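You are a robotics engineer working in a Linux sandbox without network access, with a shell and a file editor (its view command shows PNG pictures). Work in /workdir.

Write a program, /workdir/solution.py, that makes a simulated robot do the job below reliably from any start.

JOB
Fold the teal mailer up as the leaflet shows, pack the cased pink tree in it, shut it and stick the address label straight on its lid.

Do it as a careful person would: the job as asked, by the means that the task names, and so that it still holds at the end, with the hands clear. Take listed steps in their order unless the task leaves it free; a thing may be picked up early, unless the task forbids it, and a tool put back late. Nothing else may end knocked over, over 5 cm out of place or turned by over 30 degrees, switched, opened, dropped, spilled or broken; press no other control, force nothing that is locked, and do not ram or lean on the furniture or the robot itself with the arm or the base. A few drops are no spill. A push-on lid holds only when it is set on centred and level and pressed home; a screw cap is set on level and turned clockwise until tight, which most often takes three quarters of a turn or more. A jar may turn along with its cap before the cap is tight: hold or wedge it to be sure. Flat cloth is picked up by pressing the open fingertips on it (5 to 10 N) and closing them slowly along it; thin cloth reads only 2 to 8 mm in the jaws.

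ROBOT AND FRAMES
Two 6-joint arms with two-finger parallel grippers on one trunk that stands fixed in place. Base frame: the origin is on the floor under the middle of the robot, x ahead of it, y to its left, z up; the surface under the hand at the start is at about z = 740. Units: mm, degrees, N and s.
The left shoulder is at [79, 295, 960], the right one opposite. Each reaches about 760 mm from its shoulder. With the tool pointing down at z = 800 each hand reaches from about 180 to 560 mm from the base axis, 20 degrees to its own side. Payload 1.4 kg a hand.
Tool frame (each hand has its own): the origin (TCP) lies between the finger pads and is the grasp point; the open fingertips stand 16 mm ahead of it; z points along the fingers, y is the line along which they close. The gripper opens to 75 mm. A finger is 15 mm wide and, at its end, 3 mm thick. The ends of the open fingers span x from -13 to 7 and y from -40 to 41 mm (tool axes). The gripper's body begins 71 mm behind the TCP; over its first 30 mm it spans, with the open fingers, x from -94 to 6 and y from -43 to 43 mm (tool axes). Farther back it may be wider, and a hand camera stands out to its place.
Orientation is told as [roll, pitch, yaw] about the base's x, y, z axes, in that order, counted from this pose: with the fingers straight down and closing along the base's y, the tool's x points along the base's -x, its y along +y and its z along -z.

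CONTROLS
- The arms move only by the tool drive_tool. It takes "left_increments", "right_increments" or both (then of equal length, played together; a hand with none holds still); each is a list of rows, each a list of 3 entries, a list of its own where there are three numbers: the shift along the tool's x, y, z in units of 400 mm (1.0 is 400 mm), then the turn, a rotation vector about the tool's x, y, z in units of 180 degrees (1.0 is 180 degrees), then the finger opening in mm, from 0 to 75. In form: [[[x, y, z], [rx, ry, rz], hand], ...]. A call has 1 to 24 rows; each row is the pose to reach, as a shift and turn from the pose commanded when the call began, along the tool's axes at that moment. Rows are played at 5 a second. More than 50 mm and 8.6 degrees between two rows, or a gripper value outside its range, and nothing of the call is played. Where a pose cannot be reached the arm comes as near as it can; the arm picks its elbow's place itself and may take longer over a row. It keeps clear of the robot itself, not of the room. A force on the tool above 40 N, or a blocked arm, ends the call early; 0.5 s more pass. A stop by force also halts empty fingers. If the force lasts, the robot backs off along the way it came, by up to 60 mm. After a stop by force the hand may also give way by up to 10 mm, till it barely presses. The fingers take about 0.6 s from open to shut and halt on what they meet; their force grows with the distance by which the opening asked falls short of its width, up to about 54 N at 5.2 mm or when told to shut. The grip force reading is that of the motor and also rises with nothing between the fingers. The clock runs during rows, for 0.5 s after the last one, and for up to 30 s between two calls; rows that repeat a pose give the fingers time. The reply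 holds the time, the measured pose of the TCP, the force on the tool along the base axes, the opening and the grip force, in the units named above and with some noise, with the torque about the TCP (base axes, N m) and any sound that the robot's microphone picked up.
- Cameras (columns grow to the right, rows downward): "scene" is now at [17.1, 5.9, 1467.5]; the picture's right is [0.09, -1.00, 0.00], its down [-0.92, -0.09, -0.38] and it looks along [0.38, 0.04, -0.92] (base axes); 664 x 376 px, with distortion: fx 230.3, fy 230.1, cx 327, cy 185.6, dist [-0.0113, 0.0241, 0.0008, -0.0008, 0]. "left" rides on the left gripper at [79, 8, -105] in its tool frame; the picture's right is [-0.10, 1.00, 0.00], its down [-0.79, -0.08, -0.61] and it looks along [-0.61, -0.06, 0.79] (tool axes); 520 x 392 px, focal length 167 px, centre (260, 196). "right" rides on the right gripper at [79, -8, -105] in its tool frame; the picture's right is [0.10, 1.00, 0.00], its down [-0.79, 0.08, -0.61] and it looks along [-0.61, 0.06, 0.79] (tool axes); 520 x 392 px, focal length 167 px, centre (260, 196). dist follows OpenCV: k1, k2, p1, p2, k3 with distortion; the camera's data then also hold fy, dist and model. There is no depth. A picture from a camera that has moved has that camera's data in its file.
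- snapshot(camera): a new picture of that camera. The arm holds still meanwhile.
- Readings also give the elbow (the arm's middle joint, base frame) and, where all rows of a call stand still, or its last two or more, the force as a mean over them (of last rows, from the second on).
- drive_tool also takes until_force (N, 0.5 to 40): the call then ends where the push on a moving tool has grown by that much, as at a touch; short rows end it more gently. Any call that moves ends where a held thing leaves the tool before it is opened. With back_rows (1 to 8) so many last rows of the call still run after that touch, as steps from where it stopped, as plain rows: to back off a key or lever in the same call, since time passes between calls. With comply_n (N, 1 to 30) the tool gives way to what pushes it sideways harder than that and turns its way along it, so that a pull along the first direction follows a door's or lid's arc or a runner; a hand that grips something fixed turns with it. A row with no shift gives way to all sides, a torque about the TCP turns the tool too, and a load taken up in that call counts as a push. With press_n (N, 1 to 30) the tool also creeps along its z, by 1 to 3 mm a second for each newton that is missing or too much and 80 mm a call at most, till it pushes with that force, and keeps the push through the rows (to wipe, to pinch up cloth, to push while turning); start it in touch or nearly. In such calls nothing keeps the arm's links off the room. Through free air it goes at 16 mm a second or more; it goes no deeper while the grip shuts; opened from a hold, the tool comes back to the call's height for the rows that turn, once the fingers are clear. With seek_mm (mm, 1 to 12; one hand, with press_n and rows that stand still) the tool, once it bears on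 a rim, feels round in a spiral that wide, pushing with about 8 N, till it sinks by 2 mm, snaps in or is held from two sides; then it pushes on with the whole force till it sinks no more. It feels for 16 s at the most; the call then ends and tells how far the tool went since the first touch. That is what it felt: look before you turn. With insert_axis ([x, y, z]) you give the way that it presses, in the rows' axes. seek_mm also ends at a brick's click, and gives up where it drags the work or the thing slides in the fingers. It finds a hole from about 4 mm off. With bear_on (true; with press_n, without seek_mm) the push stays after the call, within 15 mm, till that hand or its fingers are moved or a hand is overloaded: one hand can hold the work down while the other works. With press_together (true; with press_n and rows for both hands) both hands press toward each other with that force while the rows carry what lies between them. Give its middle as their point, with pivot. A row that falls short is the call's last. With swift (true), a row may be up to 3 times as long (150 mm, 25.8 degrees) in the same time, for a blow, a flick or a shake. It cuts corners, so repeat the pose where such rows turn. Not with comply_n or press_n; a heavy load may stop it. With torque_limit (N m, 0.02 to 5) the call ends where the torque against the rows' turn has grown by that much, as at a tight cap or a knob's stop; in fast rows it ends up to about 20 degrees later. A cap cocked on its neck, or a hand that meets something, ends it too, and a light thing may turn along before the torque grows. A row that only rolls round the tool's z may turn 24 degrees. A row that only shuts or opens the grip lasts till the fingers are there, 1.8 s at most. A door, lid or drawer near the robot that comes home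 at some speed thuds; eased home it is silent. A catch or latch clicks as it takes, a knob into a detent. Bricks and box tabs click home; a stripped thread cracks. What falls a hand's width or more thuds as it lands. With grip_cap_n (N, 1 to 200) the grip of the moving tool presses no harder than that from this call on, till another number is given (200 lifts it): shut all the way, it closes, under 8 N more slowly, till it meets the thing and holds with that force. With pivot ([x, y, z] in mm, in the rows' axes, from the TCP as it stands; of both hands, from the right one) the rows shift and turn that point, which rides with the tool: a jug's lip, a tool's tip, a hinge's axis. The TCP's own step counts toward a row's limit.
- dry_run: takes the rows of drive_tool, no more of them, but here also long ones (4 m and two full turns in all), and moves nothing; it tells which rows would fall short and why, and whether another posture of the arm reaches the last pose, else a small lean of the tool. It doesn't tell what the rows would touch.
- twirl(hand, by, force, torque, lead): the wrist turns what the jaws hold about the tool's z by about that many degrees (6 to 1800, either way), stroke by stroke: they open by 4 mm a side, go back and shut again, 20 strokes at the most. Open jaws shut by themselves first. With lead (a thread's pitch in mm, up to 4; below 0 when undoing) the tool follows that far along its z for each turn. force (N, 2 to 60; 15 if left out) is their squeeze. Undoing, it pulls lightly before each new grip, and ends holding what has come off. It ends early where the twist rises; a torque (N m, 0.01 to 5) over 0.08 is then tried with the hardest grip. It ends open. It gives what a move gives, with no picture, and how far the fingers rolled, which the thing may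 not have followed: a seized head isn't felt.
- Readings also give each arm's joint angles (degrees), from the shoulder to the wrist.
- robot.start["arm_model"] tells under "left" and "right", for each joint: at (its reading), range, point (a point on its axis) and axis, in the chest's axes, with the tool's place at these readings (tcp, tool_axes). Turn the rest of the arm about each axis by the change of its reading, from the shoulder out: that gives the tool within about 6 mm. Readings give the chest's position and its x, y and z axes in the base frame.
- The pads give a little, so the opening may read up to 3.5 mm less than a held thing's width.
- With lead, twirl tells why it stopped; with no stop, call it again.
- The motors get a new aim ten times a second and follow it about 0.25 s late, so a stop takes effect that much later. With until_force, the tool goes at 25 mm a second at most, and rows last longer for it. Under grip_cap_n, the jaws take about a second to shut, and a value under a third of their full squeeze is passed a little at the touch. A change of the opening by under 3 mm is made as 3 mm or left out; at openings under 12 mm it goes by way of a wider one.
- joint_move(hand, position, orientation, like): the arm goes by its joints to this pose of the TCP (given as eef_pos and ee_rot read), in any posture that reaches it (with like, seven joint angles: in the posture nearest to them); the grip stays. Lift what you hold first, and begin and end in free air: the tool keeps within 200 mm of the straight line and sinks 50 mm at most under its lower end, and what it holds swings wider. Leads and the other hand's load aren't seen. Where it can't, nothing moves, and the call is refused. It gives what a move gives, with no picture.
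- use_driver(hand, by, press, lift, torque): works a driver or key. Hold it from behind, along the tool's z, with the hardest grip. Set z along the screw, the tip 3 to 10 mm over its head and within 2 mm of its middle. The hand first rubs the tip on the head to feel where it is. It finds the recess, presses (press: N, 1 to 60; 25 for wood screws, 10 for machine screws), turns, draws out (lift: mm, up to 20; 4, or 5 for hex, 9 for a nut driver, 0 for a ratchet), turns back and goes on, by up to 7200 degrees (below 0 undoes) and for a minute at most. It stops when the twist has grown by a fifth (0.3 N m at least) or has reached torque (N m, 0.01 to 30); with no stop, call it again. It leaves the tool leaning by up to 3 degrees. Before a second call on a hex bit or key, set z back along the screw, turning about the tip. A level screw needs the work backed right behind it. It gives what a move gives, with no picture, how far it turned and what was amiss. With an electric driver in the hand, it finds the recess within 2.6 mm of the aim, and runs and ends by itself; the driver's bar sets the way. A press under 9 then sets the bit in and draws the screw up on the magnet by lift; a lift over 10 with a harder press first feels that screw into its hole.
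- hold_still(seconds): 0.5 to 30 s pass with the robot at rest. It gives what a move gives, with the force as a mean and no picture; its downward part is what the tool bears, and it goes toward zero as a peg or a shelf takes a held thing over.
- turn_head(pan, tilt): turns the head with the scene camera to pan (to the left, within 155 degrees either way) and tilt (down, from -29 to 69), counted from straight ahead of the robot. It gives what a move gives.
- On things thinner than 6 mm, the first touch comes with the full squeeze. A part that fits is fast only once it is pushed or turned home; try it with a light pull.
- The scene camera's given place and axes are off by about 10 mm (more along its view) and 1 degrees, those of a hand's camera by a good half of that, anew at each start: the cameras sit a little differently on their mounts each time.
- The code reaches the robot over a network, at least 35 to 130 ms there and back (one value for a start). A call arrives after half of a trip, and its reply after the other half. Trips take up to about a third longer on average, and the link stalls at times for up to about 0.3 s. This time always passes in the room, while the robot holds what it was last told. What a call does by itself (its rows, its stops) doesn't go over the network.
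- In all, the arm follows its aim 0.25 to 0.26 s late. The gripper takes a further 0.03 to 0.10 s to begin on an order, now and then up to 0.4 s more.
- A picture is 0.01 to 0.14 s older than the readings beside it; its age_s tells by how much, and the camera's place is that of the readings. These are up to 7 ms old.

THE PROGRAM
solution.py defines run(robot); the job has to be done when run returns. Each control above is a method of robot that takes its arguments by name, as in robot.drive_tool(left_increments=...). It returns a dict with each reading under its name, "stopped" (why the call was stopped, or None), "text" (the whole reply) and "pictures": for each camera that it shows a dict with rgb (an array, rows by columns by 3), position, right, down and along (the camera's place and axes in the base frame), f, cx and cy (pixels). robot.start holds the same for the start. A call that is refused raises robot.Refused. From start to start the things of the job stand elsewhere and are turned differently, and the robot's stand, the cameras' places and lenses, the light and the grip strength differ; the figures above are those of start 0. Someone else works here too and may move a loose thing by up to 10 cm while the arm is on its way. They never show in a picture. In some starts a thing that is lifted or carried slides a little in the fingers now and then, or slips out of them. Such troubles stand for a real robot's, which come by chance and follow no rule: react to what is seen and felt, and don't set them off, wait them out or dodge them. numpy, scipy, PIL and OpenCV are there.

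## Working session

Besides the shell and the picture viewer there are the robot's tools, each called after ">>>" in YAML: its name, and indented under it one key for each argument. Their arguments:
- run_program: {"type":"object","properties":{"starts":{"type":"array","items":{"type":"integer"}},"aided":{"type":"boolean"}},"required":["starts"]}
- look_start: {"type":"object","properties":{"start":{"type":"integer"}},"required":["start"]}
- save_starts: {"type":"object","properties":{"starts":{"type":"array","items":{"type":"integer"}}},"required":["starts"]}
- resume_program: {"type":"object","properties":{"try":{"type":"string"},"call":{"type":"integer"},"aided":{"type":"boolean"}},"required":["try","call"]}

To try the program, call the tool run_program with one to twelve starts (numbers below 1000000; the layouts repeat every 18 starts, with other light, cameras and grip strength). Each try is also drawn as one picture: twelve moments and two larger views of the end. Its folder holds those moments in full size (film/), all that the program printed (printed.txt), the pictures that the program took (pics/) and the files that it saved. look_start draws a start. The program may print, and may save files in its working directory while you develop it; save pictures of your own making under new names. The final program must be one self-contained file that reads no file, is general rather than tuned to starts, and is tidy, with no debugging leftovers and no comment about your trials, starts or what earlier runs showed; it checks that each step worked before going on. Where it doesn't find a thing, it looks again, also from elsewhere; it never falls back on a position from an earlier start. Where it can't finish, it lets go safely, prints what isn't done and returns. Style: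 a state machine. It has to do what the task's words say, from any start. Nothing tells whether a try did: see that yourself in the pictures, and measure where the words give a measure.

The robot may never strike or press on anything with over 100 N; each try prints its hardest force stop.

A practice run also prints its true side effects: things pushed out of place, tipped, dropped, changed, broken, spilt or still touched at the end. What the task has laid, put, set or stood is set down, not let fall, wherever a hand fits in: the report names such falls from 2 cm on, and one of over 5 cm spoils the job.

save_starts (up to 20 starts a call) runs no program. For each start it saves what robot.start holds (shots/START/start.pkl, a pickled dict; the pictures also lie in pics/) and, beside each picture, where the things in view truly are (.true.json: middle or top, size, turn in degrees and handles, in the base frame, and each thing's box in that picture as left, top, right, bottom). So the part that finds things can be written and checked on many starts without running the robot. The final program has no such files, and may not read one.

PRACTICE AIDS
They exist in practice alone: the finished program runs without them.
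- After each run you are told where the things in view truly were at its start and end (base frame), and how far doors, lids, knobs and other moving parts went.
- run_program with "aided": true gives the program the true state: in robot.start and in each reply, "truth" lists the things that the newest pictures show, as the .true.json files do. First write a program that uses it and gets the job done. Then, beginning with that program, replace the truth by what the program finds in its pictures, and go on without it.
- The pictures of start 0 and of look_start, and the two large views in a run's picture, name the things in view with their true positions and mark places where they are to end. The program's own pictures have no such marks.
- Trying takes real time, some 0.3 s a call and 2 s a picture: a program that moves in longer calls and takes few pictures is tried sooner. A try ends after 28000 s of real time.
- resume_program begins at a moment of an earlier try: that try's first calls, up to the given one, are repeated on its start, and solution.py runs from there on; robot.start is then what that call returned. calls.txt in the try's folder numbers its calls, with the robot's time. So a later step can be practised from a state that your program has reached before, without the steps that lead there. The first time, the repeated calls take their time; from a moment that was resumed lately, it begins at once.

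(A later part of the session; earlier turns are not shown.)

```bash
cd /workdir; cat src/j_mover.py src/i_case.py
```

```text
from itertools import chain, product
from h_hands import *

# ---------------------------------------------------------------------------
# Bringing the mailer to where the hands can work on it
# ---------------------------------------------------------------------------

SPACING = np.array([20.0, 20.0, 10.0])
LATTICE = (np.arange(240, 521, SPACING[0]), np.arange(-160, 321, SPACING[1]), np.arange(-180, 180, SPACING[2]))
SPOTS = grid(*LATTICE)
BOXES = on_table(*SPOTS.T)
EFFORT = np.array([1, 1, 2.5])   # mm of a fingertip's way for a mm or a degree of the mailer's
DRAG_POINTS = np.array([(0, 115, CARD), (0, -115, CARD), (-25, 0, CARD), (175, 50, CARD), (175, -50, CARD)])


def difference(spots, start):
    d = spots - start
    return vec(d[..., 0], d[..., 1], wrap(d[..., 2]))


def lattice_links():
    """Pairs of neighbouring spots."""
    index = np.arange(len(SPOTS)).reshape([len(axis) for axis in LATTICE])
    pairs = np.vstack([np.c_[index.ravel(), np.roll(index, step, (0, 1, 2)).ravel()]
                       for step in grid(*3 * [(-1, 0, 1)]).astype(int) if step.any()])
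    return pairs[(abs(difference(SPOTS[pairs[:, 0]], SPOTS[pairs[:, 1]])) <= SPACING).all(1)]


LINKS = lattice_links()


class Option:
    """One way to share a job out: a path for one hand, and makers of paths on which the other could hold the mailer."""

    def __init__(self, hand, side, path, folds, holds=()):
        self.hand, self.side, self.path, self.needs_hold = hand, side, path, bool(holds)
        self.mirror, self.folds, self.makers = SAME_SIDE[OTHER[hand]], folds, holds
        self.sweep = Sweep(path.folds[:, SAME_SIDE[side]][:, self.mirror])

    @cached_property
    def holds(self):
        return [hold for make in self.makers if (hold := make(self.folds[self.mirror], self.sweep))]

    def headroom(self, body, boxes):
        """How far the moving card stays from the plate and the things on the table."""
        points = carry(boxes @ MIRROR[OTHER[self.hand]], self.sweep.points[::-8, ::6].reshape(-1, 3))
        return np.minimum(beyond(PLATE, points), body.room.obstacles(points)).min(-1, initial=99) - 5

    def leeway(self, body, boxes):
        room, other = self.path.leeway(body, self.hand, self.side, boxes), OTHER[self.hand]
        for i in np.flatnonzero(room > 0):
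            room[i] = min(room[i], self.headroom(body, boxes[i]))
        held = np.full(len(boxes), 0.0 if self.needs_hold else 12.0)
        for hold in self.holds:
            short = held < np.minimum(room, 5)
            held[short] = np.maximum(held[short], hold.leeway(body, other, other, boxes[short]))
        return np.minimum(room, held)


class Mover(Hands):
    def overview(self):
        """A picture of the scene with both hands out of the way, and its camera's pose."""
        self.park_both()
        view = self.snapshot('scene')
        return view, self.camera('scene', view)

    def review(self, guesses=()):
        """Look at the mailer, and search the table if it is not where it should be."""
        view, camera = self.overview()
        views = {'scene': view, **{hand: self.snapshot(hand) for hand in SIDE}}
        if not self.look(guesses=guesses, views=views).good:
            found = find_mailer(view, camera, self.belief.folds, self.both_arms(), spot(self.belief.box), 60)
            self.belief.expect_box(found, 8, 4)
            if not self.look(guesses=guesses, views=views).good:
                raise Trouble('the mailer is not to be made out')

    def free_round(self, boxes, folds):
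        """How far the mailer at these poses is from other things, or from tipping off the table."""
        points = apply(folded(folds)[RIM_PANEL[::5]], RIM[::5])
        support = carry(boxes, grid((-25, 25), (-60, 60), [0]))[..., 0].min(-1) - self.room.edge
        parts = (carry(part, points) for part in np.array_split(boxes, 1 + len(boxes) // 1000))
        things = [np.minimum(self.room.obstacles(part), beyond(PLATE, part)).min(-1) for part in parts]
        return np.minimum(np.concatenate(things), support)

    def routes(self):
        """Room round the mailer at each spot, the cost of getting there, and the spot before."""
        free = self.free_round(BOXES, self.belief.folds)
        toll = 1 + 4 * np.exp(-np.maximum(free, -12) / 8) + 1e3 * (free < -8)
        near = norm(difference(SPOTS, spot(self.belief.box)) * EFFORT)
        first = np.flatnonzero(near < near.min() + 20)
        lengths = np.r_[norm(difference(*SPOTS[LINKS.T]) * EFFORT), near[first] + 1]
        sources, targets = np.r_[LINKS[:, 0], 0 * first + len(SPOTS)], np.r_[LINKS[:, 1], first]
        graph = csr_array((lengths * toll[targets], (sources, targets)), 2 * (len(SPOTS) + 1,))
        cost, before = csgraph.dijkstra(graph, indices=len(SPOTS), return_predecessors=True)
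        return free, cost[:-1], before

    def route(self, goal, before):
        """Poses from the present one to a spot, smoothed and evenly spaced."""
        steps = [goal]
        while before[steps[0]] < len(SPOTS):
            steps.insert(0, before[steps[0]])
        spots = np.vstack([spot(self.belief.box), SPOTS[steps]])
        spots[:, 2] = np.unwrap(spots[:, 2], period=360)
        spots[1:-1] = (spots[:-2] + 2 * spots[1:-1] + spots[2:]) / 4
        way = np.r_[0, np.cumsum(norm(np.diff(spots, axis=0) * EFFORT))]
        marks = np.linspace(0, way[-1], int(way[-1] / 35) + 2)
        return on_table(*[np.interp(marks, way, column) for column in spots.T])

    def drag_plans(self, boxes):
        """Plans for a fingertip of each hand on the flat card, well apart, or None."""
        folds, stages = self.belief.folds, np.array([blend(boxes[0], box, 1 / FOLLOWED) for box in (boxes[0], *boxes)])
        tips = carry(boxes, DRAG_POINTS)
        flat = (abs(DRAG_POINTS[:, 0]) < 59) | (self.belief.fold('back') < 4)
        usable = np.flatnonzero(flat & (tips[..., 0].min(0) > self.room.edge + 15))
        awkward = abs(tips[..., 0] - 400).max(0)
        pairs = [(a, b) for a in usable for b in usable if (tips[:, a, 1] - tips[:, b, 1]).min() > 50]
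        pairs.sort(key=lambda p: awkward[list(p)].sum() - 1.5 * norm(DRAG_POINTS[p[0]] - DRAG_POINTS[p[1]]))
        for pair in pairs[:4]:
            plans, others = [], NOBODY
            for hand, point in zip(SIDE, DRAG_POINTS[list(pair)]):
                path = hold_path(folds, [point], ('bottom', 'lid', 'left outer', 'right outer'), 7, 42, len(boxes))
                plans.append(Plan(self, hand, 'left', path, stages, others))
                if plans[-1].slack < 0:
                    break
                others = plans[-1].balls()
            else:
                return plans

    def steer_plan(self, boxes):
        plans = [Plan(self, hand, hand, handle_path(self.folds(hand), len(boxes)), np.concatenate([boxes[:1], boxes]),
                      self.balls(OTHER[hand])) for hand in SIDE]
        return min((plan for plan in plans if plan.slack >= 0), key=lambda plan: plan.cost, default=None)

    def advance(self, boxes):
        """Move the mailer along as much of a route as the hands can follow in one go; tells if that was all of it."""
        upright = self.belief.fold('front') > 60
        for count in range(min(len(boxes), 12 if upright else 5), 1, -1):
            plans = (self.steer_plan if upright else self.drag_plans)(boxes[:count])
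            if plans:
                (self.steer if upright else self.drag)(plans, boxes[1:count])
                return count == len(boxes)
        raise Trouble('no hand can move the mailer')

    def bring(self, goal):
        """Move the mailer to a spot of the lattice, or as near as a few goes bring it."""
        for _ in range(9):
            arrived = self.advance(self.route(goal, self.routes()[2]))
            self.review()
            if arrived and norm(difference(SPOTS[goal], spot(self.belief.box)) * EFFORT) < 18:
                return

    def cast(self, options, box, tolerance):
        """A plan for the working hand, with one for its holder where the option asks for it, or None.
        The holder makes way for the worker if it can, else the worker for the holder."""
        plans = [(Plan(self, option.hand, option.side, option.path, box,
                       NOBODY if option.needs_hold else self.balls(OTHER[option.hand])), option)
                 for option in options if option.headroom(self, box) >= tolerance]
        plans = sorted((pair for pair in plans if pair[0].slack >= tolerance), key=lambda pair: pair[0].cost)
        for worker_yields, (plan, option) in product((False, True), plans):
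            if not option.needs_hold:
                return plan
            hand, worker = OTHER[plan.hand], NOBODY if worker_yields else joined(plan.balls())
            for path in option.holds:
                holder = Plan(self, hand, hand, path, box, (len(path.gaps) - 1) * [NOBODY] + [worker])
                if holder.slack >= tolerance:
                    work = Plan(self, plan.hand, plan.side, plan.path, box, holder.balls()[-1]) if worker_yields else plan
                    if work.slack >= tolerance:
                        work.holder = holder
                        return work

    def ill_luck(self, spots):
        """How often the present job has failed at about these spots."""
        return sum(np.exp(-(norm(difference(spots, bad) * EFFORT) / 60) ** 2) for bad in self.mishaps)

    def best_spot(self, options, later):
        """A spot that suits these options, and as many of the jobs that follow as can share it."""
        free, cost, _ = self.routes()
        spots = np.flatnonzero((free > 8) & (cost < 5e3) & (abs(SPOTS[:, 2]) <= 60))
        rooms = [np.full(len(SPOTS), 99.0)]
        for job in chain([options], later):
            room = np.full(len(SPOTS), -99.0)
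            room[spots] = np.max([option.leeway(self, BOXES[spots]) for option in job], 0)
            spots = spots[room[spots] > 1]
            if not len(spots):
                break
            rooms.append(np.minimum(rooms[-1], room))
        merit = np.sum([np.where(room > 1, 6 + np.minimum(room, 12) / len(rooms), 0) for room in rooms[1:]], 0) - cost / 60
        merit -= 20 * self.ill_luck(SPOTS)
        merit[(rooms[1:] or [0 * cost])[0] <= 1] = -np.inf
        for tolerance in (0, -2):
            left = merit.copy()
            for _ in range(min(100, np.isfinite(merit).sum())):
                goal = left.argmax()
                if self.cast(options, BOXES[goal], tolerance):
                    return goal
                left -= 4 * np.exp(-(norm(difference(SPOTS, SPOTS[goal]) * EFFORT) / 45) ** 2)
                left[goal] = -np.inf
        raise Trouble('there is no place where the hands can do it')

    def arrange(self, options, later=()):
        """A plan for a job; the mailer is first moved if it does not lie well for any of the options,
        or if the job keeps failing where it lies."""
        if self.ill_luck(spot(self.belief.box)) > 1.5:
            self.bring(self.best_spot(options(), later))
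        for tolerance in (-0.5, -2, -2.5):
            plan = self.cast(options(), self.belief.box, tolerance)
            if plan:
                return plan
            self.bring(self.best_spot(options(), later))
        raise Trouble('the mailer does not come to lie where the hands can do it')
from j_mover import *

# ---------------------------------------------------------------------------
# Fetching things, and moving the tree's case
# ---------------------------------------------------------------------------

CASE_BALLS = np.c_[grid((-35, -12, 12, 35), (-10, 10), (18, 24)), np.full(16, 18)]
WORK_CENTRE, HANDY = np.array([380, 50]), np.array([450, 280])


class CaseHandler(Mover):
    def see(self, name, camera):
        view = self.snapshot(camera)
        return FINDERS[name](view, self.camera(camera, view))

    def see_case(self, hand, believed):
        """The case's pose, from a hand that is over it, or None."""
        view = self.snapshot(hand)
        near = spot(believed) + grid(*2 * [np.arange(-100, 101, 5)], np.arange(-30, 31, 6))
        return TREE_NEARBY.find(Tints(view), self.camera(hand, view), near, (5, 5, 6))

    def seek(self, name):
        """Find a thing with the scene camera, or else from above with the hands; tells if it was found."""
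        pose = FINDERS[name](*self.overview())
        for hand, s in SIDE.items():
            for x, y in ((520, 300), (480, 120), (380, 400)):
                if pose is None:
                    with suppress(Trouble):
                        self.travel(hand, posed((x, s * y, 930), pitch=-25), 75)
                        pose = self.see(name, hand)
            self.park(hand)
        setattr(self.room, name, pose)
        return pose is not None

    def errand(self, name, make):
        """The best plan to fetch a thing along the path that `make` gives for its pose, or None."""
        box = self.belief.box
        with self.room.without(name, 3 * len(self.mishaps)) as pose:
            path = make(self.belief.folds, inv(box) @ pose)
            return self.cast([Option(hand, 'left', path, self.belief.folds) for hand in SIDE], box, -2)

    def deliveries(self, name, make, count, folds):
        """Options for the end of an errand, by those ways on which its first `count` stages can be done."""
        box, options = self.belief.box, []
        with self.room.without(name, 3 * len(self.mishaps)) as pose:
            path = make(folds, inv(box) @ pose)
            for hand in SIDE:
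                taking, leaving = path.part(slice(count)), path.part(slice(count, None))
                leaving.slack[:, Plan(self, hand, 'left', taking, box, NOBODY).slacks < -1] = -99
                options.append(Option(hand, 'left', leaving, folds))
        return options

    def case_plan(self, target):
        return self.errand('tree', lambda folds, origin: case_path(folds, origin, inv(self.belief.box) @ target))

    def remoteness(self, places):
        """How far the case at these poses is from where the work is done."""
        return norm(carry(places, outline(54, 30, 20, 5))[..., :2] - WORK_CENTRE).min(-1)

    def lay_bys(self):
        """Free places for the case that are easy to get at, those farthest from the work first."""
        places = on_table(*grid(np.arange(self.room.edge + 45, 660, 15), np.arange(100, 420, 15), np.arange(0, 180, 15)).T)
        rim = carry(places, np.vstack([outline(54, 30, 20, 5), outline(22, 48, 20, 3)]))
        card = card_distance(self.belief.box @ folded(self.belief.folds), rim).min(0)
        with self.room.without('tree'):
            free = np.minimum(self.room.obstacles(rim), card - 10).min(1)
            overhead = self.room.obstacles(apply(places, (0, 0, 190)))
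        order = np.argsort(-np.minimum(self.remoteness(places), 380) - np.minimum(free, 40))
        order = order[(free[order] > 12) & (overhead[order] > 100) & (rim[order, :, 0].min(1) > self.room.edge + 12)]
        holds = places[order, None] @ posed((0, 0, 25), *choices((0, 180), (-30, 0, 30)), at=PAD)
        return places[order[joint_margin(self.belief.joints('left', holds)).max(1) > 8]]

    def set_aside(self, places):
        """Move the case to one of the first of these places, if a hand can."""
        for place in places[:200:5]:
            if self.case_plan(place):
                self.move_case(place)
                self.review()
                return

    def move_case(self, target):
        """Pick the case up where it is seen to lie, and set it down at a pose."""
        for _ in range(4):
            plan, believed = self.case_plan(target), self.room.tree
            if plan is None:
                raise Trouble('no hand can move the case')
            hand, arm = plan.hand, self.arms[plan.hand]
            self.park(OTHER[hand])
            self.travel(hand, plan.poses[0], 75)
            self.settle(hand, within=3)
            seen = self.see_case(hand, believed)
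            if seen is not None and norm(spot(inv(believed) @ seen)) < 20:
                self.room.tree = seen
                break
            self.shunned.append(plan.local[1])
            if not self.seek('tree'):
                raise Trouble('the case is gone')
        else:
            raise Trouble('the case is not where it was')
        grasp, put = self.room.tree @ inv(believed) @ plan.poses[1], plan.poses[2]
        self.go(hand, [grasp @ shift(0, 0, -45), grasp], pace=12, rest=1)
        self.grip(hand, 0, rest=6, grip_cap_n=18)
        if not 35 < arm.opening < 66:
            raise Trouble('the fingers have missed the case')
        self.room.tree, arm.held = None, np.c_[carry(inv(put) @ target, CASE_BALLS[:, :3]), CASE_BALLS[:, 3]]
        try:
            self.go(hand, shift(0, 0, 20) @ grasp, pace=10)
            self.set_down(hand, put)
        except Trouble:
            if arm.opening > 35:
                self.set_down(hand, grasp)
            raise
        finally:
            arm.held = arm.held[:0]
        self.room.tree = target

    def set_down(self, hand, pose):
        self.travel(hand, shift(0, 0, 20) @ pose)
        self.settle(hand, shift(0, 0, 8) @ pose)
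        self.go(hand, pose, force=pressing(2), pace=5, rest=1)
        self.go(hand, self.tool(hand))
        self.grip(hand, 63, rest=3, grip_cap_n=200)
        self.go(hand, shift(0, 0, 75) @ pose)
```

```bash
cd /workdir; cat dev/job.py; ls runs/112_start20 | head -40; awk '$1>=492 && $1<=513' runs/112_start20/log.txt | cut -c1-220 | head -50
```

```text
"logging wrapper round the whole job"
from h import *
import h, l_job, traceback, resource
from l_job import *
VERB[0]=0
def ypr(M): return Rotation.from_matrix((M@DOWN)[...,:3,:3]).as_euler('ZXY',degrees=True)[...,[0,2,1]].round().astype(int).tolist()
def mock(b): return getattr(b.robot.r,'mock',0) is True
def wrapm(cls,name,post=None,pre=None):
    f=getattr(cls,name)
    def g(s,*a,**k):
        t=time.time()
        if pre: pre(s,*a)
        r=f(s,*a,**k)
        if post: post(s,r,time.time()-t,*a)
        return r
    setattr(cls,name,g)
wrapm(Mover,'best_spot',lambda s,r,t,*a:print('  spot',SPOTS[r],f'{t:.0f}s'))
wrapm(Mover,'arrange',lambda s,p,t,*a:print('  use',p.hand[0]+p.side[0],f'{p.slack:.0f}',ypr(p.local[[1,-1]]),*(('hold',p.holder.path.touching[0],int(p.holder.path.gaps[0]),f'{p.holder.slack:.0f}') if p.holder else ()),'at',spot(s.belief.box).round(),f'{t:.0f}s'))
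wrapm(Mover,'advance',lambda s,r,t,B:print('  advance',s.robot.n,len(B),r,spot(s.belief.box).round(),f'{t:.0f}s'))
wrapm(CaseHandler,'move_case',lambda s,r,t,P:print('  case to',spot(P).round(),s.robot.truth.get('cased pink tree',{}).get('centre')))
def wrench(b,h,point):
    "force and moment that the tool exerts at a point, from the joints' deflection"
    a=b.arms[h]; L=levers(h,a.q,apply(forward(h,a.q),point)); L2=[levers(h,a.q,apply(forward(h,a.q),point)+1000*e)-L for e in np.eye(3)]
    return np.linalg.solve(np.c_[L,np.stack([L2[1][:,2],L2[2][:,0],L2[0][:,1]],1)],a.load)
def fm(v,d=0): return ' '.join(f'{x:.{d}f}' for x in v)
def st(b,h):
    at=b.arms[h].contact; I=inv(b.belief.box); M=I@b.tool(h); A=I@b.aim(h); w=wrench(b,h,at); R=I[:3,:3]
    return f"{b.robot.n} {h[0]} [{fm(apply(M,at),1)}] err [{fm(apply(M,at)-apply(A,at),1)}] rot [{fm(rotvec(M@inv(A)))}] F [{fm(R@w[:3])}] gap {b.arms[h].gap:.0f}>{b.arms[h].opening} {b.robot.last[h+'_grasp_force']:.0f}N"
def log(*a):
    with open('log.txt','a') as f: print(*a,file=f)
_play=Body.play; WATCH=[]; ECHO=[0]
def play(s,tracks,*a,**k):
    fr=sys._getframe(1); names=[]
    while fr and len(names)<2:
        if fr.f_code.co_name not in ('go','move','trace','grip','follow','braced','g','<lambda>'): names.append(fr.f_code.co_name)
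        fr=fr.f_back
    try: return _play(s,tracks,*a,**k)
    finally:
        if not mock(s):
            for h in tracks:
                t=st(s,h)+' '+'<'.join(names); log(t)
                if ECHO[0] and names[0] not in('travel','settle'): print(t)
            if names[0] not in('travel','settle'):
                for c in WATCH: s.snapshot(c)
Body.play=play
def spy(b,hand,point,direction,dist=(90,130,170),avoid=None):
    "put a hand where its camera sees a point of the mailer from about a direction"
    P=apply(b.belief.box,point); D=unit(b.belief.box[:3,:3]@np.array(direction,float)); rng=np.random.default_rng(0); N=40000
    d=unit(D+.35*rng.normal(size=(N,3))); T=posed((0,0,0),rng.uniform(-180,180,N),rng.uniform(-75,75,N),rng.uniform(-75,75,N))
    C=T@b.arms[hand].mount; r=rng.choice(dist,N); T=shift(P+d*r[:,None]-C[:,:3,3])@T; C=T@b.arms[hand].mount
    u=apply(inv(C),P); x,y=u[:,0]/u[:,2],u[:,1]/u[:,2]; q=b.belief.joints(hand,T)
    k=np.flatnonzero((u[:,2]>0)&(abs(x)<1.2)&(y>-.95)&(y<.6)&((y<-.3)|(abs(x)>.7))&(joint_margin(q)>4))
    cl=b.clearance(hand,q[k],75).min(-1)
    if avoid: cl=np.minimum(cl,(ball_distance(b.belief.balls(hand,q[k],75)[0],*avoid)-RADII).min(-1)-10)
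    k=k[cl>12]; k=k[np.argmax(d[k]@D-r[k]/1000)]; print('spy',d[k]@D,r[k]); b.travel(hand,T[k],75)
def line(b):
    R=b.robot; T=R.truth; B=b.belief; out=[]
    tru={short(n):t['now'] for n,t in T.items() if 'now' in t and n in R.fresh}
    for p,a,l in zip(PANELS,B.folds,B.locked):
        n=short(p.name); t=tru.get(n); old=SEEN.get(n,(0,0))
        if abs(a-old[0])>3 or t is not None and abs(t-old[1])>3: out.append(f"{n} {'?' if t is None else round(t)}/{a:.0f}"); SEEN[n]=(a,old[1] if t is None else t)
    m=T.get('teal mailer') if 'teal mailer' in R.fresh else None
    return ' '.join(out)+(f" | box {m['centre'][0]:.0f} {m['centre'][1]:.0f} {wrap(m['yaw']+90):.0f}"+(f" TILT {m['tilt']}" if m['tilt']>1 else '') if m else ' |')+' est '+' '.join(f'{v:.0f}' for v in spot(B.box))
SEEN={}; STOP=[None]
class Halt(BaseException): pass
def logged(state):
    w=state.work
    def g(b):
        if state.name==STOP[0]: save(b); raise Halt
        n,t=b.robot.n,time.time(); save(b); r='TROUBLE'
        try: r=w(b); return r
        finally:
            log('##',b.robot.n,state.name,r)
            if b.robot.n>n or r is not True: print(f'{n}-{b.robot.n} [{b.index}] {state.name}: {r} |',line(b),f'{time.time()-t:.0f}s {resource.getrusage(0).ru_maxrss>>10}M',flush=True)
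    state.work=g
for s in STATES: logged(s)
def save(b):
    if mock(b): return
    R=b.robot; b.robot=None; pickle.dump(b,open(f'ck{R.n}.pkl','wb')); b.robot=R
def go(b,stop=None):
    STOP[0]=stop
    try: b.run()
    except Halt: print('halt',b.robot.n)
def resume(robot,run,n,index=None,stop=None):
    b=ready(robot,run,n,index); go(b,stop); return b
def ready(robot,run,n,index=None):
    b=load(robot,run,n)
    if run<'096': B=b.belief; B.anchor=B.anchor@nudge(B.x[B.BOX]); B.x[B.BOX]=0
    if not isinstance(b,Job): b.__class__=Job; b.failures=Counter(); b.doubts=[]
    b.failures=Counter(); b.clicked=getattr(b,'clicked',False); b.shunned=[]; b.mishaps=[]; b.redo=set()
    if not hasattr(b.belief,'locked'): b.belief.locked=np.arange(len(PANELS))==0
    for s in SIDE: b.belief.locked[INDEX[s+' top']]=True
    for a in b.arms.values(): a.held=getattr(a,'held',np.zeros((0,4)))
    if getattr(b,'room',None) is None:
        _,name,v,_,_=pickle.load(open(glob.glob(f'/workdir/runs/{run}/scene1.pkl')[0],'rb')); b.room=Room(v,b.camera(name,v))
    if index is not None: b.index=index if isinstance(index,int) else [s.name for s in STATES].index(index)
    if mock(b):
        b.see=lambda n,c:b.room.tree; b.see_case=lambda h,P:P; b.seek=lambda n:True; b.see_label=lambda:b.room.feeder
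        b.packed=lambda:b.room.tree is None or norm((inv(b.belief.box)@b.room.tree)[:2,3])<20
        b.label_on_lid=lambda c=iter([False]+9*[True]):b.park_both() or next(c)
        f=Hands.close_side; 
        for s in STATES:
            if getattr(s,'act',None) is f: s.act=lambda j,p:f(j,p) or setattr(j,'clicked',True) or True
    return b
def run(robot): go(Job(Logged(robot)))
calls.txt
ck0.pkl
ck1040.pkl
ck1109.pkl
ck1196.pkl
ck1265.pkl
ck1353.pkl
ck16.pkl
ck169.pkl
ck204.pkl
ck242.pkl
ck307.pkl
ck325.pkl
ck364.pkl
ck402.pkl
ck43.pkl
ck432.pkl
ck461.pkl
ck512.pkl
ck524.pkl
ck539.pkl
ck588.pkl
ck62.pkl
ck646.pkl
ck730.pkl
ck798.pkl
ck882.pkl
ck89.pkl
ck951.pkl
film
film.png
fit017.jpg
fit017.pkl
fit019.jpg
fit019.pkl
fit021.jpg
fit021.pkl
fit023.jpg
fit023.pkl
fit025.jpg
492 r [88.1 -122.2 3.6] err [0.6 -0.0 0.1] rot [-0 -0 -0] F [2 0 -1] gap 0>0.0 46N settle<approach
493 l [-13.0 130.7 5.2] err [0.1 -0.9 -1.7] rot [-0 0 -0] F [-16 -3 -15] gap 64>64.5 1N strive<poke
493 r [79.3 -121.3 11.8] err [3.9 -0.2 0.9] rot [0 -0 -1] F [5 1 -2] gap 0>0.0 46N strive<poke
494 l [-13.2 129.7 5.2] err [-0.1 -1.9 -1.7] rot [-0 0 -0] F [-12 -2 -15] gap 64>64.5 0N strive<poke
494 r [70.1 -120.9 17.5] err [3.8 -0.6 -0.9] rot [-0 -1 -1] F [2 -1 0] gap 0>0.0 46N strive<poke
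495 l [-13.2 129.0 5.2] err [-0.0 -2.5 -1.8] rot [-0 -0 -0] F [-4 -1 -15] gap 64>64.5 0N strive<poke
495 r [60.3 -115.6 25.4] err [3.0 1.6 1.2] rot [0 -1 -0] F [-2 -0 1] gap 0>0.0 46N strive<poke
496 l [-13.3 128.6 5.2] err [-0.1 -2.9 -1.7] rot [-1 0 -0] F [-6 -2 -15] gap 64>64.5 0N strive<poke
496 r [54.4 -110.0 31.0] err [4.1 1.2 1.1] rot [0 -0 -0] F [-5 2 2] gap 0>0.0 45N strive<poke
497 l [-13.3 128.5 5.6] err [-0.1 -3.1 -1.3] rot [-1 0 -0] F [-5 -3 -15] gap 64>64.2 0N strive<poke
497 r [57.2 -104.1 36.0] err [12.1 -1.5 1.9] rot [-0 -3 -1] F [-4 4 1] gap 0>0.0 45N strive<poke
498 l [-13.3 128.0 5.4] err [-0.0 -3.6 -1.5] rot [-1 0 -1] F [-6 -4 -15] gap 64>64.2 0N strive<poke
498 r [56.7 -103.7 36.9] err [11.6 -0.9 2.7] rot [-0 -2 -1] F [-3 4 0] gap 0>0.0 45N strive<poke
499 l [-14.4 127.1 5.3] err [-1.1 -4.4 -1.6] rot [-1 0 -1] F [-10 -5 -15] gap 64>64.2 0N strive<poke
499 r [59.2 -96.3 38.5] err [17.2 -3.4 2.0] rot [-1 -3 -1] F [-6 6 1] gap 0>0.0 45N strive<poke
500 l [-15.4 126.6 5.5] err [-2.0 -4.9 -1.3] rot [-1 0 -1] F [-4 -4 -15] gap 64>64.2 0N strive<poke
500 r [63.6 -82.1 46.4] err [25.4 -0.4 10.4] rot [1 -5 -2] F [-5 6 -2] gap 0>0.0 45N strive<poke
501 l [-15.7 127.1 5.3] err [-2.3 -4.4 -1.5] rot [-1 0 -1] F [-4 -2 -15] gap 64>64.2 0N strive<poke
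501 r [56.9 -68.1 44.9] err [25.1 0.4 10.9] rot [1 -5 -2] F [-5 4 -3] gap 0>0.0 45N strive<poke
502 l [-15.6 130.9 5.0] err [-2.2 -0.6 -1.8] rot [-1 0 -1] F [-5 -1 -15] gap 64>64.2 0N strive<poke
502 r [48.2 -58.1 38.3] err [11.7 -0.3 8.2] rot [1 -2 -1] F [-3 4 -6] gap 0>0.0 45N strive<poke
504 l [-15.7 128.8 5.1] err [-2.2 -2.8 -1.7] rot [-1 0 -1] F [-5 -1 -15] gap 64>64.2 0N poke<fold
504 r [47.0 -101.4 34.4] err [4.1 -1.1 0.3] rot [-0 -0 -1] F [0 1 -1] gap 0>0.0 45N poke<fold
505 r [46.9 -132.6 51.9] err [4.0 -2.0 0.2] rot [-0 -1 -1] F [1 0 0] gap 0>0.0 45N withdraw<poke
506 LOOK right 0.76 201 1.7s front 81/81 back 44/46 Lfear 76/75 Lbear 77/75 Linner 24/24 Rbear 86/87 Rinner 54/27 box 411 -115 -34
507 r [96.1 -303.8 260.3] err [1.0 -0.5 0.3] rot [0 -1 -1] F [5 -1 5] gap 0>0.0 46N travel<park
508 l [-17.4 130.9 13.5] err [-2.5 0.1 -6.5] rot [-0 1 0] F [-1 -0 3] gap 64>64.5 0N let_go<leave
509 l [-374.0 392.6 260.5] err [1.2 -0.1 0.6] rot [-0 0 -0] F [-4 -4 -4] gap 64>64.5 0N travel<park
512 LOOK scene left right 0.93 1397 5.2s front ?/81 back ?/45 Lfear ?/77 Lbear ?/78 Linner ?/25 Rbear 86/88 Rinner 54/55 box 410 -115 -34
513 l [6.3 43.1 19.2] err [1.1 1.1 1.1] rot [-0 0 0] F [-4 -0 -1] gap 64>64.5 0N travel<approach
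```

```bash
cd /workdir; cut -c1-230 runs/112_start26/printed.txt | sed -n 20,80p
```

```text
214-250 [7] crease the back wall: True | back ?/13 | box 404 17 -6 est 408 14 -6 71s 413M
  spot [320. 140. -10.] 15s
  advance 266 6 True [320. 140. -10.] 34s
  use rr 5 [[29, -13, 61], [85, -69, 12]] hold bottom 0 7 at [324. 138. -10.] 63s
250-310 [8] raise the back wall: True | back ?/66 Rwing ?/4 | box 313 139 -12 est 317 138 -12 152s 474M
  spot [440.  80.  30.] 11s
  advance 326 7 True [440.  80.  30.] 35s
  use ll 1 [[-30, 10, -50], [15, -10, -50]] hold bottom 64 5 at [437.  83.  30.] 58s
310-360 [9] fold in the left back ear: True | back ?/56 Lbear ?/74 | box 434 85 30 est 437 84 30 120s 474M
  use ll 1 [[-150, 10, 20], [-135, -40, 20]] hold bottom 64 5 at [437.  84.  30.] 5s
360-390 [10] fold in the left front ear: True | front ?/76 Lfear ?/75 | box 434 85 30 est 438 83 30 65s 474M
  spot [ 420. -140.  -30.] 12s
  advance 408 10 True [ 420. -140.  -30.] 40s
  use rr 0 [[45, -10, 60], [-30, 10, 60]] hold bottom 64 3 at [ 420. -139.  -30.] 64s
390-443 [11] fold in the right back ear: True | front ?/81 Rbear 76/79 Rwing 4/4 | box 416 -139 -30 est 420 -139 -30 118s 474M
  use rr 1 [[150, 20, -10], [135, -40, -20]] hold bottom 64 3 at [ 420. -139.  -30.] 3s
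443-472 [12] fold in the right front ear: True | front ?/75 Rfear 76/77 | box 416 -139 -29 est 420 -139 -30 71s 474M
  use ll 0 [[0, -22, -58], [0, -22, 2]] hold front 26 6 at [ 420. -139.  -30.] 0s
472-512 [13] crease the top of the left side: True | front ?/82 Lfear ?/79 Louter ?/23 Ltop ?/52 Linner ?/20 | box 420 -144 -29 est 423 -144 -29 134s 474M
  use ll 5 [[0, -40, -42], [0, -40, 0]] hold left back ear 26 2 at [ 423. -144.  -29.] 0s
512-545 [14] close the left side: TROUBLE | back 92/86 lid ?/4 Lfear 81/82 Lbear 89/72 Louter 66/8 Ltop 48/52 Linner 30/19 Rfear 76/70 Rbear 81/72 | box 417 -156 -28 est 423 -146 -30 62s 474M
close the left side: the side is jammed
  use ll 18 [[0, -30, -42], [0, -30, 0]] hold left back ear 26 1 at [ 418. -154.  -25.] 0s
  STOP 602 stopped in row 1 (left hand): the held thing left the tool; the commanded pose is now the measured one
556-639 [14] close the left side: False | back ?/76 lid ?/-12 Lbear ?/80 Louter ?/49 Ltop ?/66 Linner ?/46 Lwing ?/-4 Rfear 76/76 Rbear 75/74 | box 415 -151 -26 est 419 -151 -27 230s 474M
  spot [420. -40.   0.] 4s
  advance 654 5 True [420. -40.   0.] 37s
  use ll 8 [[0, -20, -42], [0, -20, 0]] hold left back ear 26 5 at [422. -41.  -0.] 54s
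  STOP 695 stopped in row 2 (left hand): the held thing left the tool; the commanded pose is now the measured one
639-730 [14] close the left side: False | front ?/78 back ?/71 lid ?/-5 Lfear ?/113 Lbear ?/102 Rfear 70/70 | box 424 -38 -1 est 427 -39 -1 283s 474M
  use ll 7 [[0, -20, -42], [0, -20, 0]] hold left back ear 26 6 at [427. -39.  -1.] 0s
  STOP 763 stopped in row 2 (left hand): the held thing left the tool; the commanded pose is now the measured one
730-799 [14] close the left side: False | Lfear ?/108 Linner ?/49 | box 421 -35 -2 est 424 -36 -3 203s 474M
  spot [440. 100.   0.] 3s
  advance 814 6 True [440. 100.   0.] 31s
  use ll 19 [[0, -30, -42], [0, -30, 0]] hold left back ear 26 6 at [441.  97.  -0.] 46s
  STOP 851 stopped in row 3 (left hand): the held thing left the tool; the commanded pose is now the measured one
  STOP 854 stopped in row 3 (left hand): the held thing left the tool; the commanded pose is now the measured one
  STOP 855 stopped in row 3 (left hand): the held thing left the tool; the commanded pose is now the measured one
   fit 881 left 0.59 260
799-889 [14] close the left side: True | Lfear 77/103 Lbear ?/39 Louter 50/47 Linner 64/122 Rfear ?/67 Rbear ?/68 | box 429 116 1 est 433 116 0 257s 474M
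  use ll 30 [[-90, -4, 0], [-90, -4, 0]] at [433. 116.   0.] 0s
889-905 [15] press the left side home: False | Lfear 76/90 Lbear ?/84 Louter 51/50 Ltop 41/66 Linner 69/45 Lwing -1/-1 | box 428 114 1 est 432 113 1 30s 474M
  use ll 19 [[0, -30, -42], [0, -30, 0]] hold left back ear 26 6 at [432. 113.   1.] 0s
905-979 [14] close the left side: False | Ltop 46/66 Linner 64/56 Rwing ?/1 | box 419 130 1 est 424 130 0 227s 474M
  spot [440. -20.   0.] 3s
  advance 995 6 True [440. -20.   0.] 43s
  use ll 18 [[0, -40, -42], [0, -40, 0]] hold left back ear 26 7 at [446. -21.   0.] 55s
   fit 1011 left 0.56 177
  STOP 1032 stopped in row 3 (left hand): the held thing left the tool; the commanded pose is now the measured one
   fit 1060 left 0.52 160
979-1068 [14] close the left side: False | lid ?/-1 Lfear ?/109 Lbear ?/87 | box 434 -5 1 est 438 -6 1 259s 474M
  use ll 18 [[0, -40, -42], [0, -40, 0]] hold left back ear 26 7 at [438.  -6.   1.] 0s
  STOP 1101 stopped in row 3 (left hand): the held thing left the tool; the commanded pose is now the measured one
  STOP 1102 stopped in row 3 (left hand): the held thing left the tool; the commanded pose is now the measured one
   fit 1129 left 0.54 167
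1068-1137 [14] close the left side: False | Lfear ?/98 Linner 64/47 Rbear ?/64 | box 424 10 0 est 427 9 0 187s 474M
  spot [520.   0. -30.] 3s
  advance 1150 5 True [520.   0. -30.] 30s
  use ll 7 [[0, -40, -42], [0, -40, 0]] hold left back ear 26 8 at [523.  -1. -31.] 40s
  STOP 1190 stopped in row 3 (left hand): the held thing left the tool; the commanded pose is now the measured one
```

```bash
cd /workdir; awk '$1>=461 && $1<=493' runs/112_start20/log.txt | cut -c1-200 | head -60; ls runs/112_start20/fit4[6-9]*.jpg runs/112_start20/fit50*.jpg runs/112_start20/fit51*.jpg
```

```text
461 LOOK scene left right 0.86 1308 3.7s front ?/79 back ?/55 Lfear ?/77 Lbear 77/80 Linner ?/25 Rinner ?/27 box 493 37 63
462 l [-76.8 54.4 85.9] err [-1.0 -0.6 0.3] rot [-0 0 -0] F [0 1 -1] gap 0>0.0 45N travel<approach
463 l [-77.0 53.9 85.6] err [-1.2 -1.1 -0.0] rot [-0 0 -0] F [2 5 -1] gap 26>26.0 0N travel<approach
464 LOOK left 0.87 279 0.2s front 76/77 back 54/55 Lfear 76/77 Lbear 77/78 Linner 24/25 Rinner ?/27 box 493 37 63
465 l [-81.7 53.2 101.2] err [-0.1 -0.7 -0.1] rot [0 0 -0] F [0 1 -1] gap 26>26.0 0N settle<approach
466 l [-70.7 52.2 50.6] err [-0.6 -1.7 0.1] rot [-0 -0 0] F [4 7 -1] gap 26>26.0 0N take_card<steer
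467 l [-70.3 52.7 49.5] err [-0.1 -1.2 -1.0] rot [0 -0 0] F [4 9 -1] gap 12>12.1 0N take_card<steer
468 l [-70.4 53.3 48.1] err [-0.3 -0.6 -2.4] rot [0 -0 0] F [4 8 -1] gap 0>2.4 59N take_card<steer
470 l [-116.2 50.5 52.7] err [0.1 0.3 1.1] rot [-0 0 0] F [-4 -11 1] gap 0>2.4 59N steer<advance
471 l [-117.2 48.9 51.4] err [-1.0 -1.3 -0.2] rot [0 -0 -0] F [2 5 -1] gap 0>2.4 58N settle<steer
472 l [-116.9 49.6 49.0] err [-0.7 -0.6 -2.6] rot [-0 0 -0] F [1 2 0] gap 0>2.4 59N settle<steer
473 l [-116.1 50.6 49.8] err [0.2 0.4 -1.8] rot [0 0 0] F [-1 -1 2] gap 0>2.4 58N settle<steer
474 l [-116.4 50.7 52.2] err [-0.1 0.4 0.5] rot [0 0 -0] F [-1 0 1] gap 0>2.4 59N settle<steer
475 l [-59.2 52.4 53.6] err [0.3 -1.3 1.3] rot [-0 -0 -0] F [-3 1 0] gap 0>2.4 59N release<steer
476 l [-59.1 52.9 53.5] err [0.4 -0.8 1.2] rot [-0 -0 0] F [-3 0 0] gap 26>26.4 0N release<steer
477 l [-58.6 54.6 103.6] err [0.8 0.8 -0.7] rot [-0 -0 0] F [-2 0 1] gap 26>26.4 0N release<steer
478 l [-357.3 419.1 275.1] err [1.0 1.7 -1.3] rot [-0 0 -0] F [-4 -6 -4] gap 26>26.4 0N travel<park
481 LOOK scene left right 0.96 1394 1.3s front ?/82 back ?/54 Lfear ?/77 Lbear ?/78 Linner ?/25 Rinner 25/27 box 420 -118 -30
482 l [-14.0 139.4 35.2] err [1.5 0.6 1.3] rot [-0 -0 0] F [0 -0 -1] gap 26>26.4 0N travel<approach
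483 l [-13.8 139.2 35.1] err [1.7 0.4 1.2] rot [-0 -0 -0] F [-4 -1 -1] gap 64>64.5 0N travel<approach
484 LOOK left 0.86 222 0.2s front 81/82 back 54/54 Lfear 76/77 Lbear 77/78 Linner 24/25 Rinner ?/27 box 421 -119 -30
485 l [-12.6 131.8 20.2] err [1.0 0.0 1.1] rot [-0 -0 -0] F [-1 -1 -1] gap 64>64.5 0N settle<approach
486 l [-13.8 131.6 6.9] err [-0.1 -0.2 -0.2] rot [-0 0 -0] F [-7 -1 -1] gap 64>64.5 0N hold<fold
487 l [-13.6 131.0 5.3] err [0.1 -0.8 -1.7] rot [-0 0 -0] F [-17 -3 -15] gap 64>64.5 0N bear<hold
488 r [63.7 -311.0 262.0] err [-0.9 0.0 1.6] rot [-0 -1 -1] F [3 -2 2] gap 0>0.0 45N travel<approach
489 r [92.0 -123.6 3.9] err [4.5 -1.4 0.4] rot [-0 -1 -0] F [-4 1 -1] gap 0>0.0 46N travel<approach
490 LOOK right 0.90 277 0.2s front 81/81 back 54/55 Lfear 76/77 Lbear 77/78 Linner 24/25 Rinner 25/27 box 421 -118 -30
491 r [90.2 -123.5 3.0] err [2.8 -1.3 -0.6] rot [-0 -0 -1] F [-1 1 -0] gap 0>0.0 46N settle<approach
492 r [88.1 -122.2 3.6] err [0.6 -0.0 0.1] rot [-0 -0 -0] F [2 0 -1] gap 0>0.0 46N settle<approach
493 l [-13.0 130.7 5.2] err [0.1 -0.9 -1.7] rot [-0 0 -0] F [-16 -3 -15] gap 64>64.5 1N strive<poke
493 r [79.3 -121.3 11.8] err [3.9 -0.2 0.9] rot [0 -0 -1] F [5 1 -2] gap 0>0.0 46N strive<poke
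runs/112_start20/fit461.jpg
runs/112_start20/fit464.jpg
runs/112_start20/fit481.jpg
runs/112_start20/fit484.jpg
runs/112_start20/fit490.jpg
runs/112_start20/fit506.jpg
runs/112_start20/fit512.jpg
runs/112_start20/fit514.jpg
```

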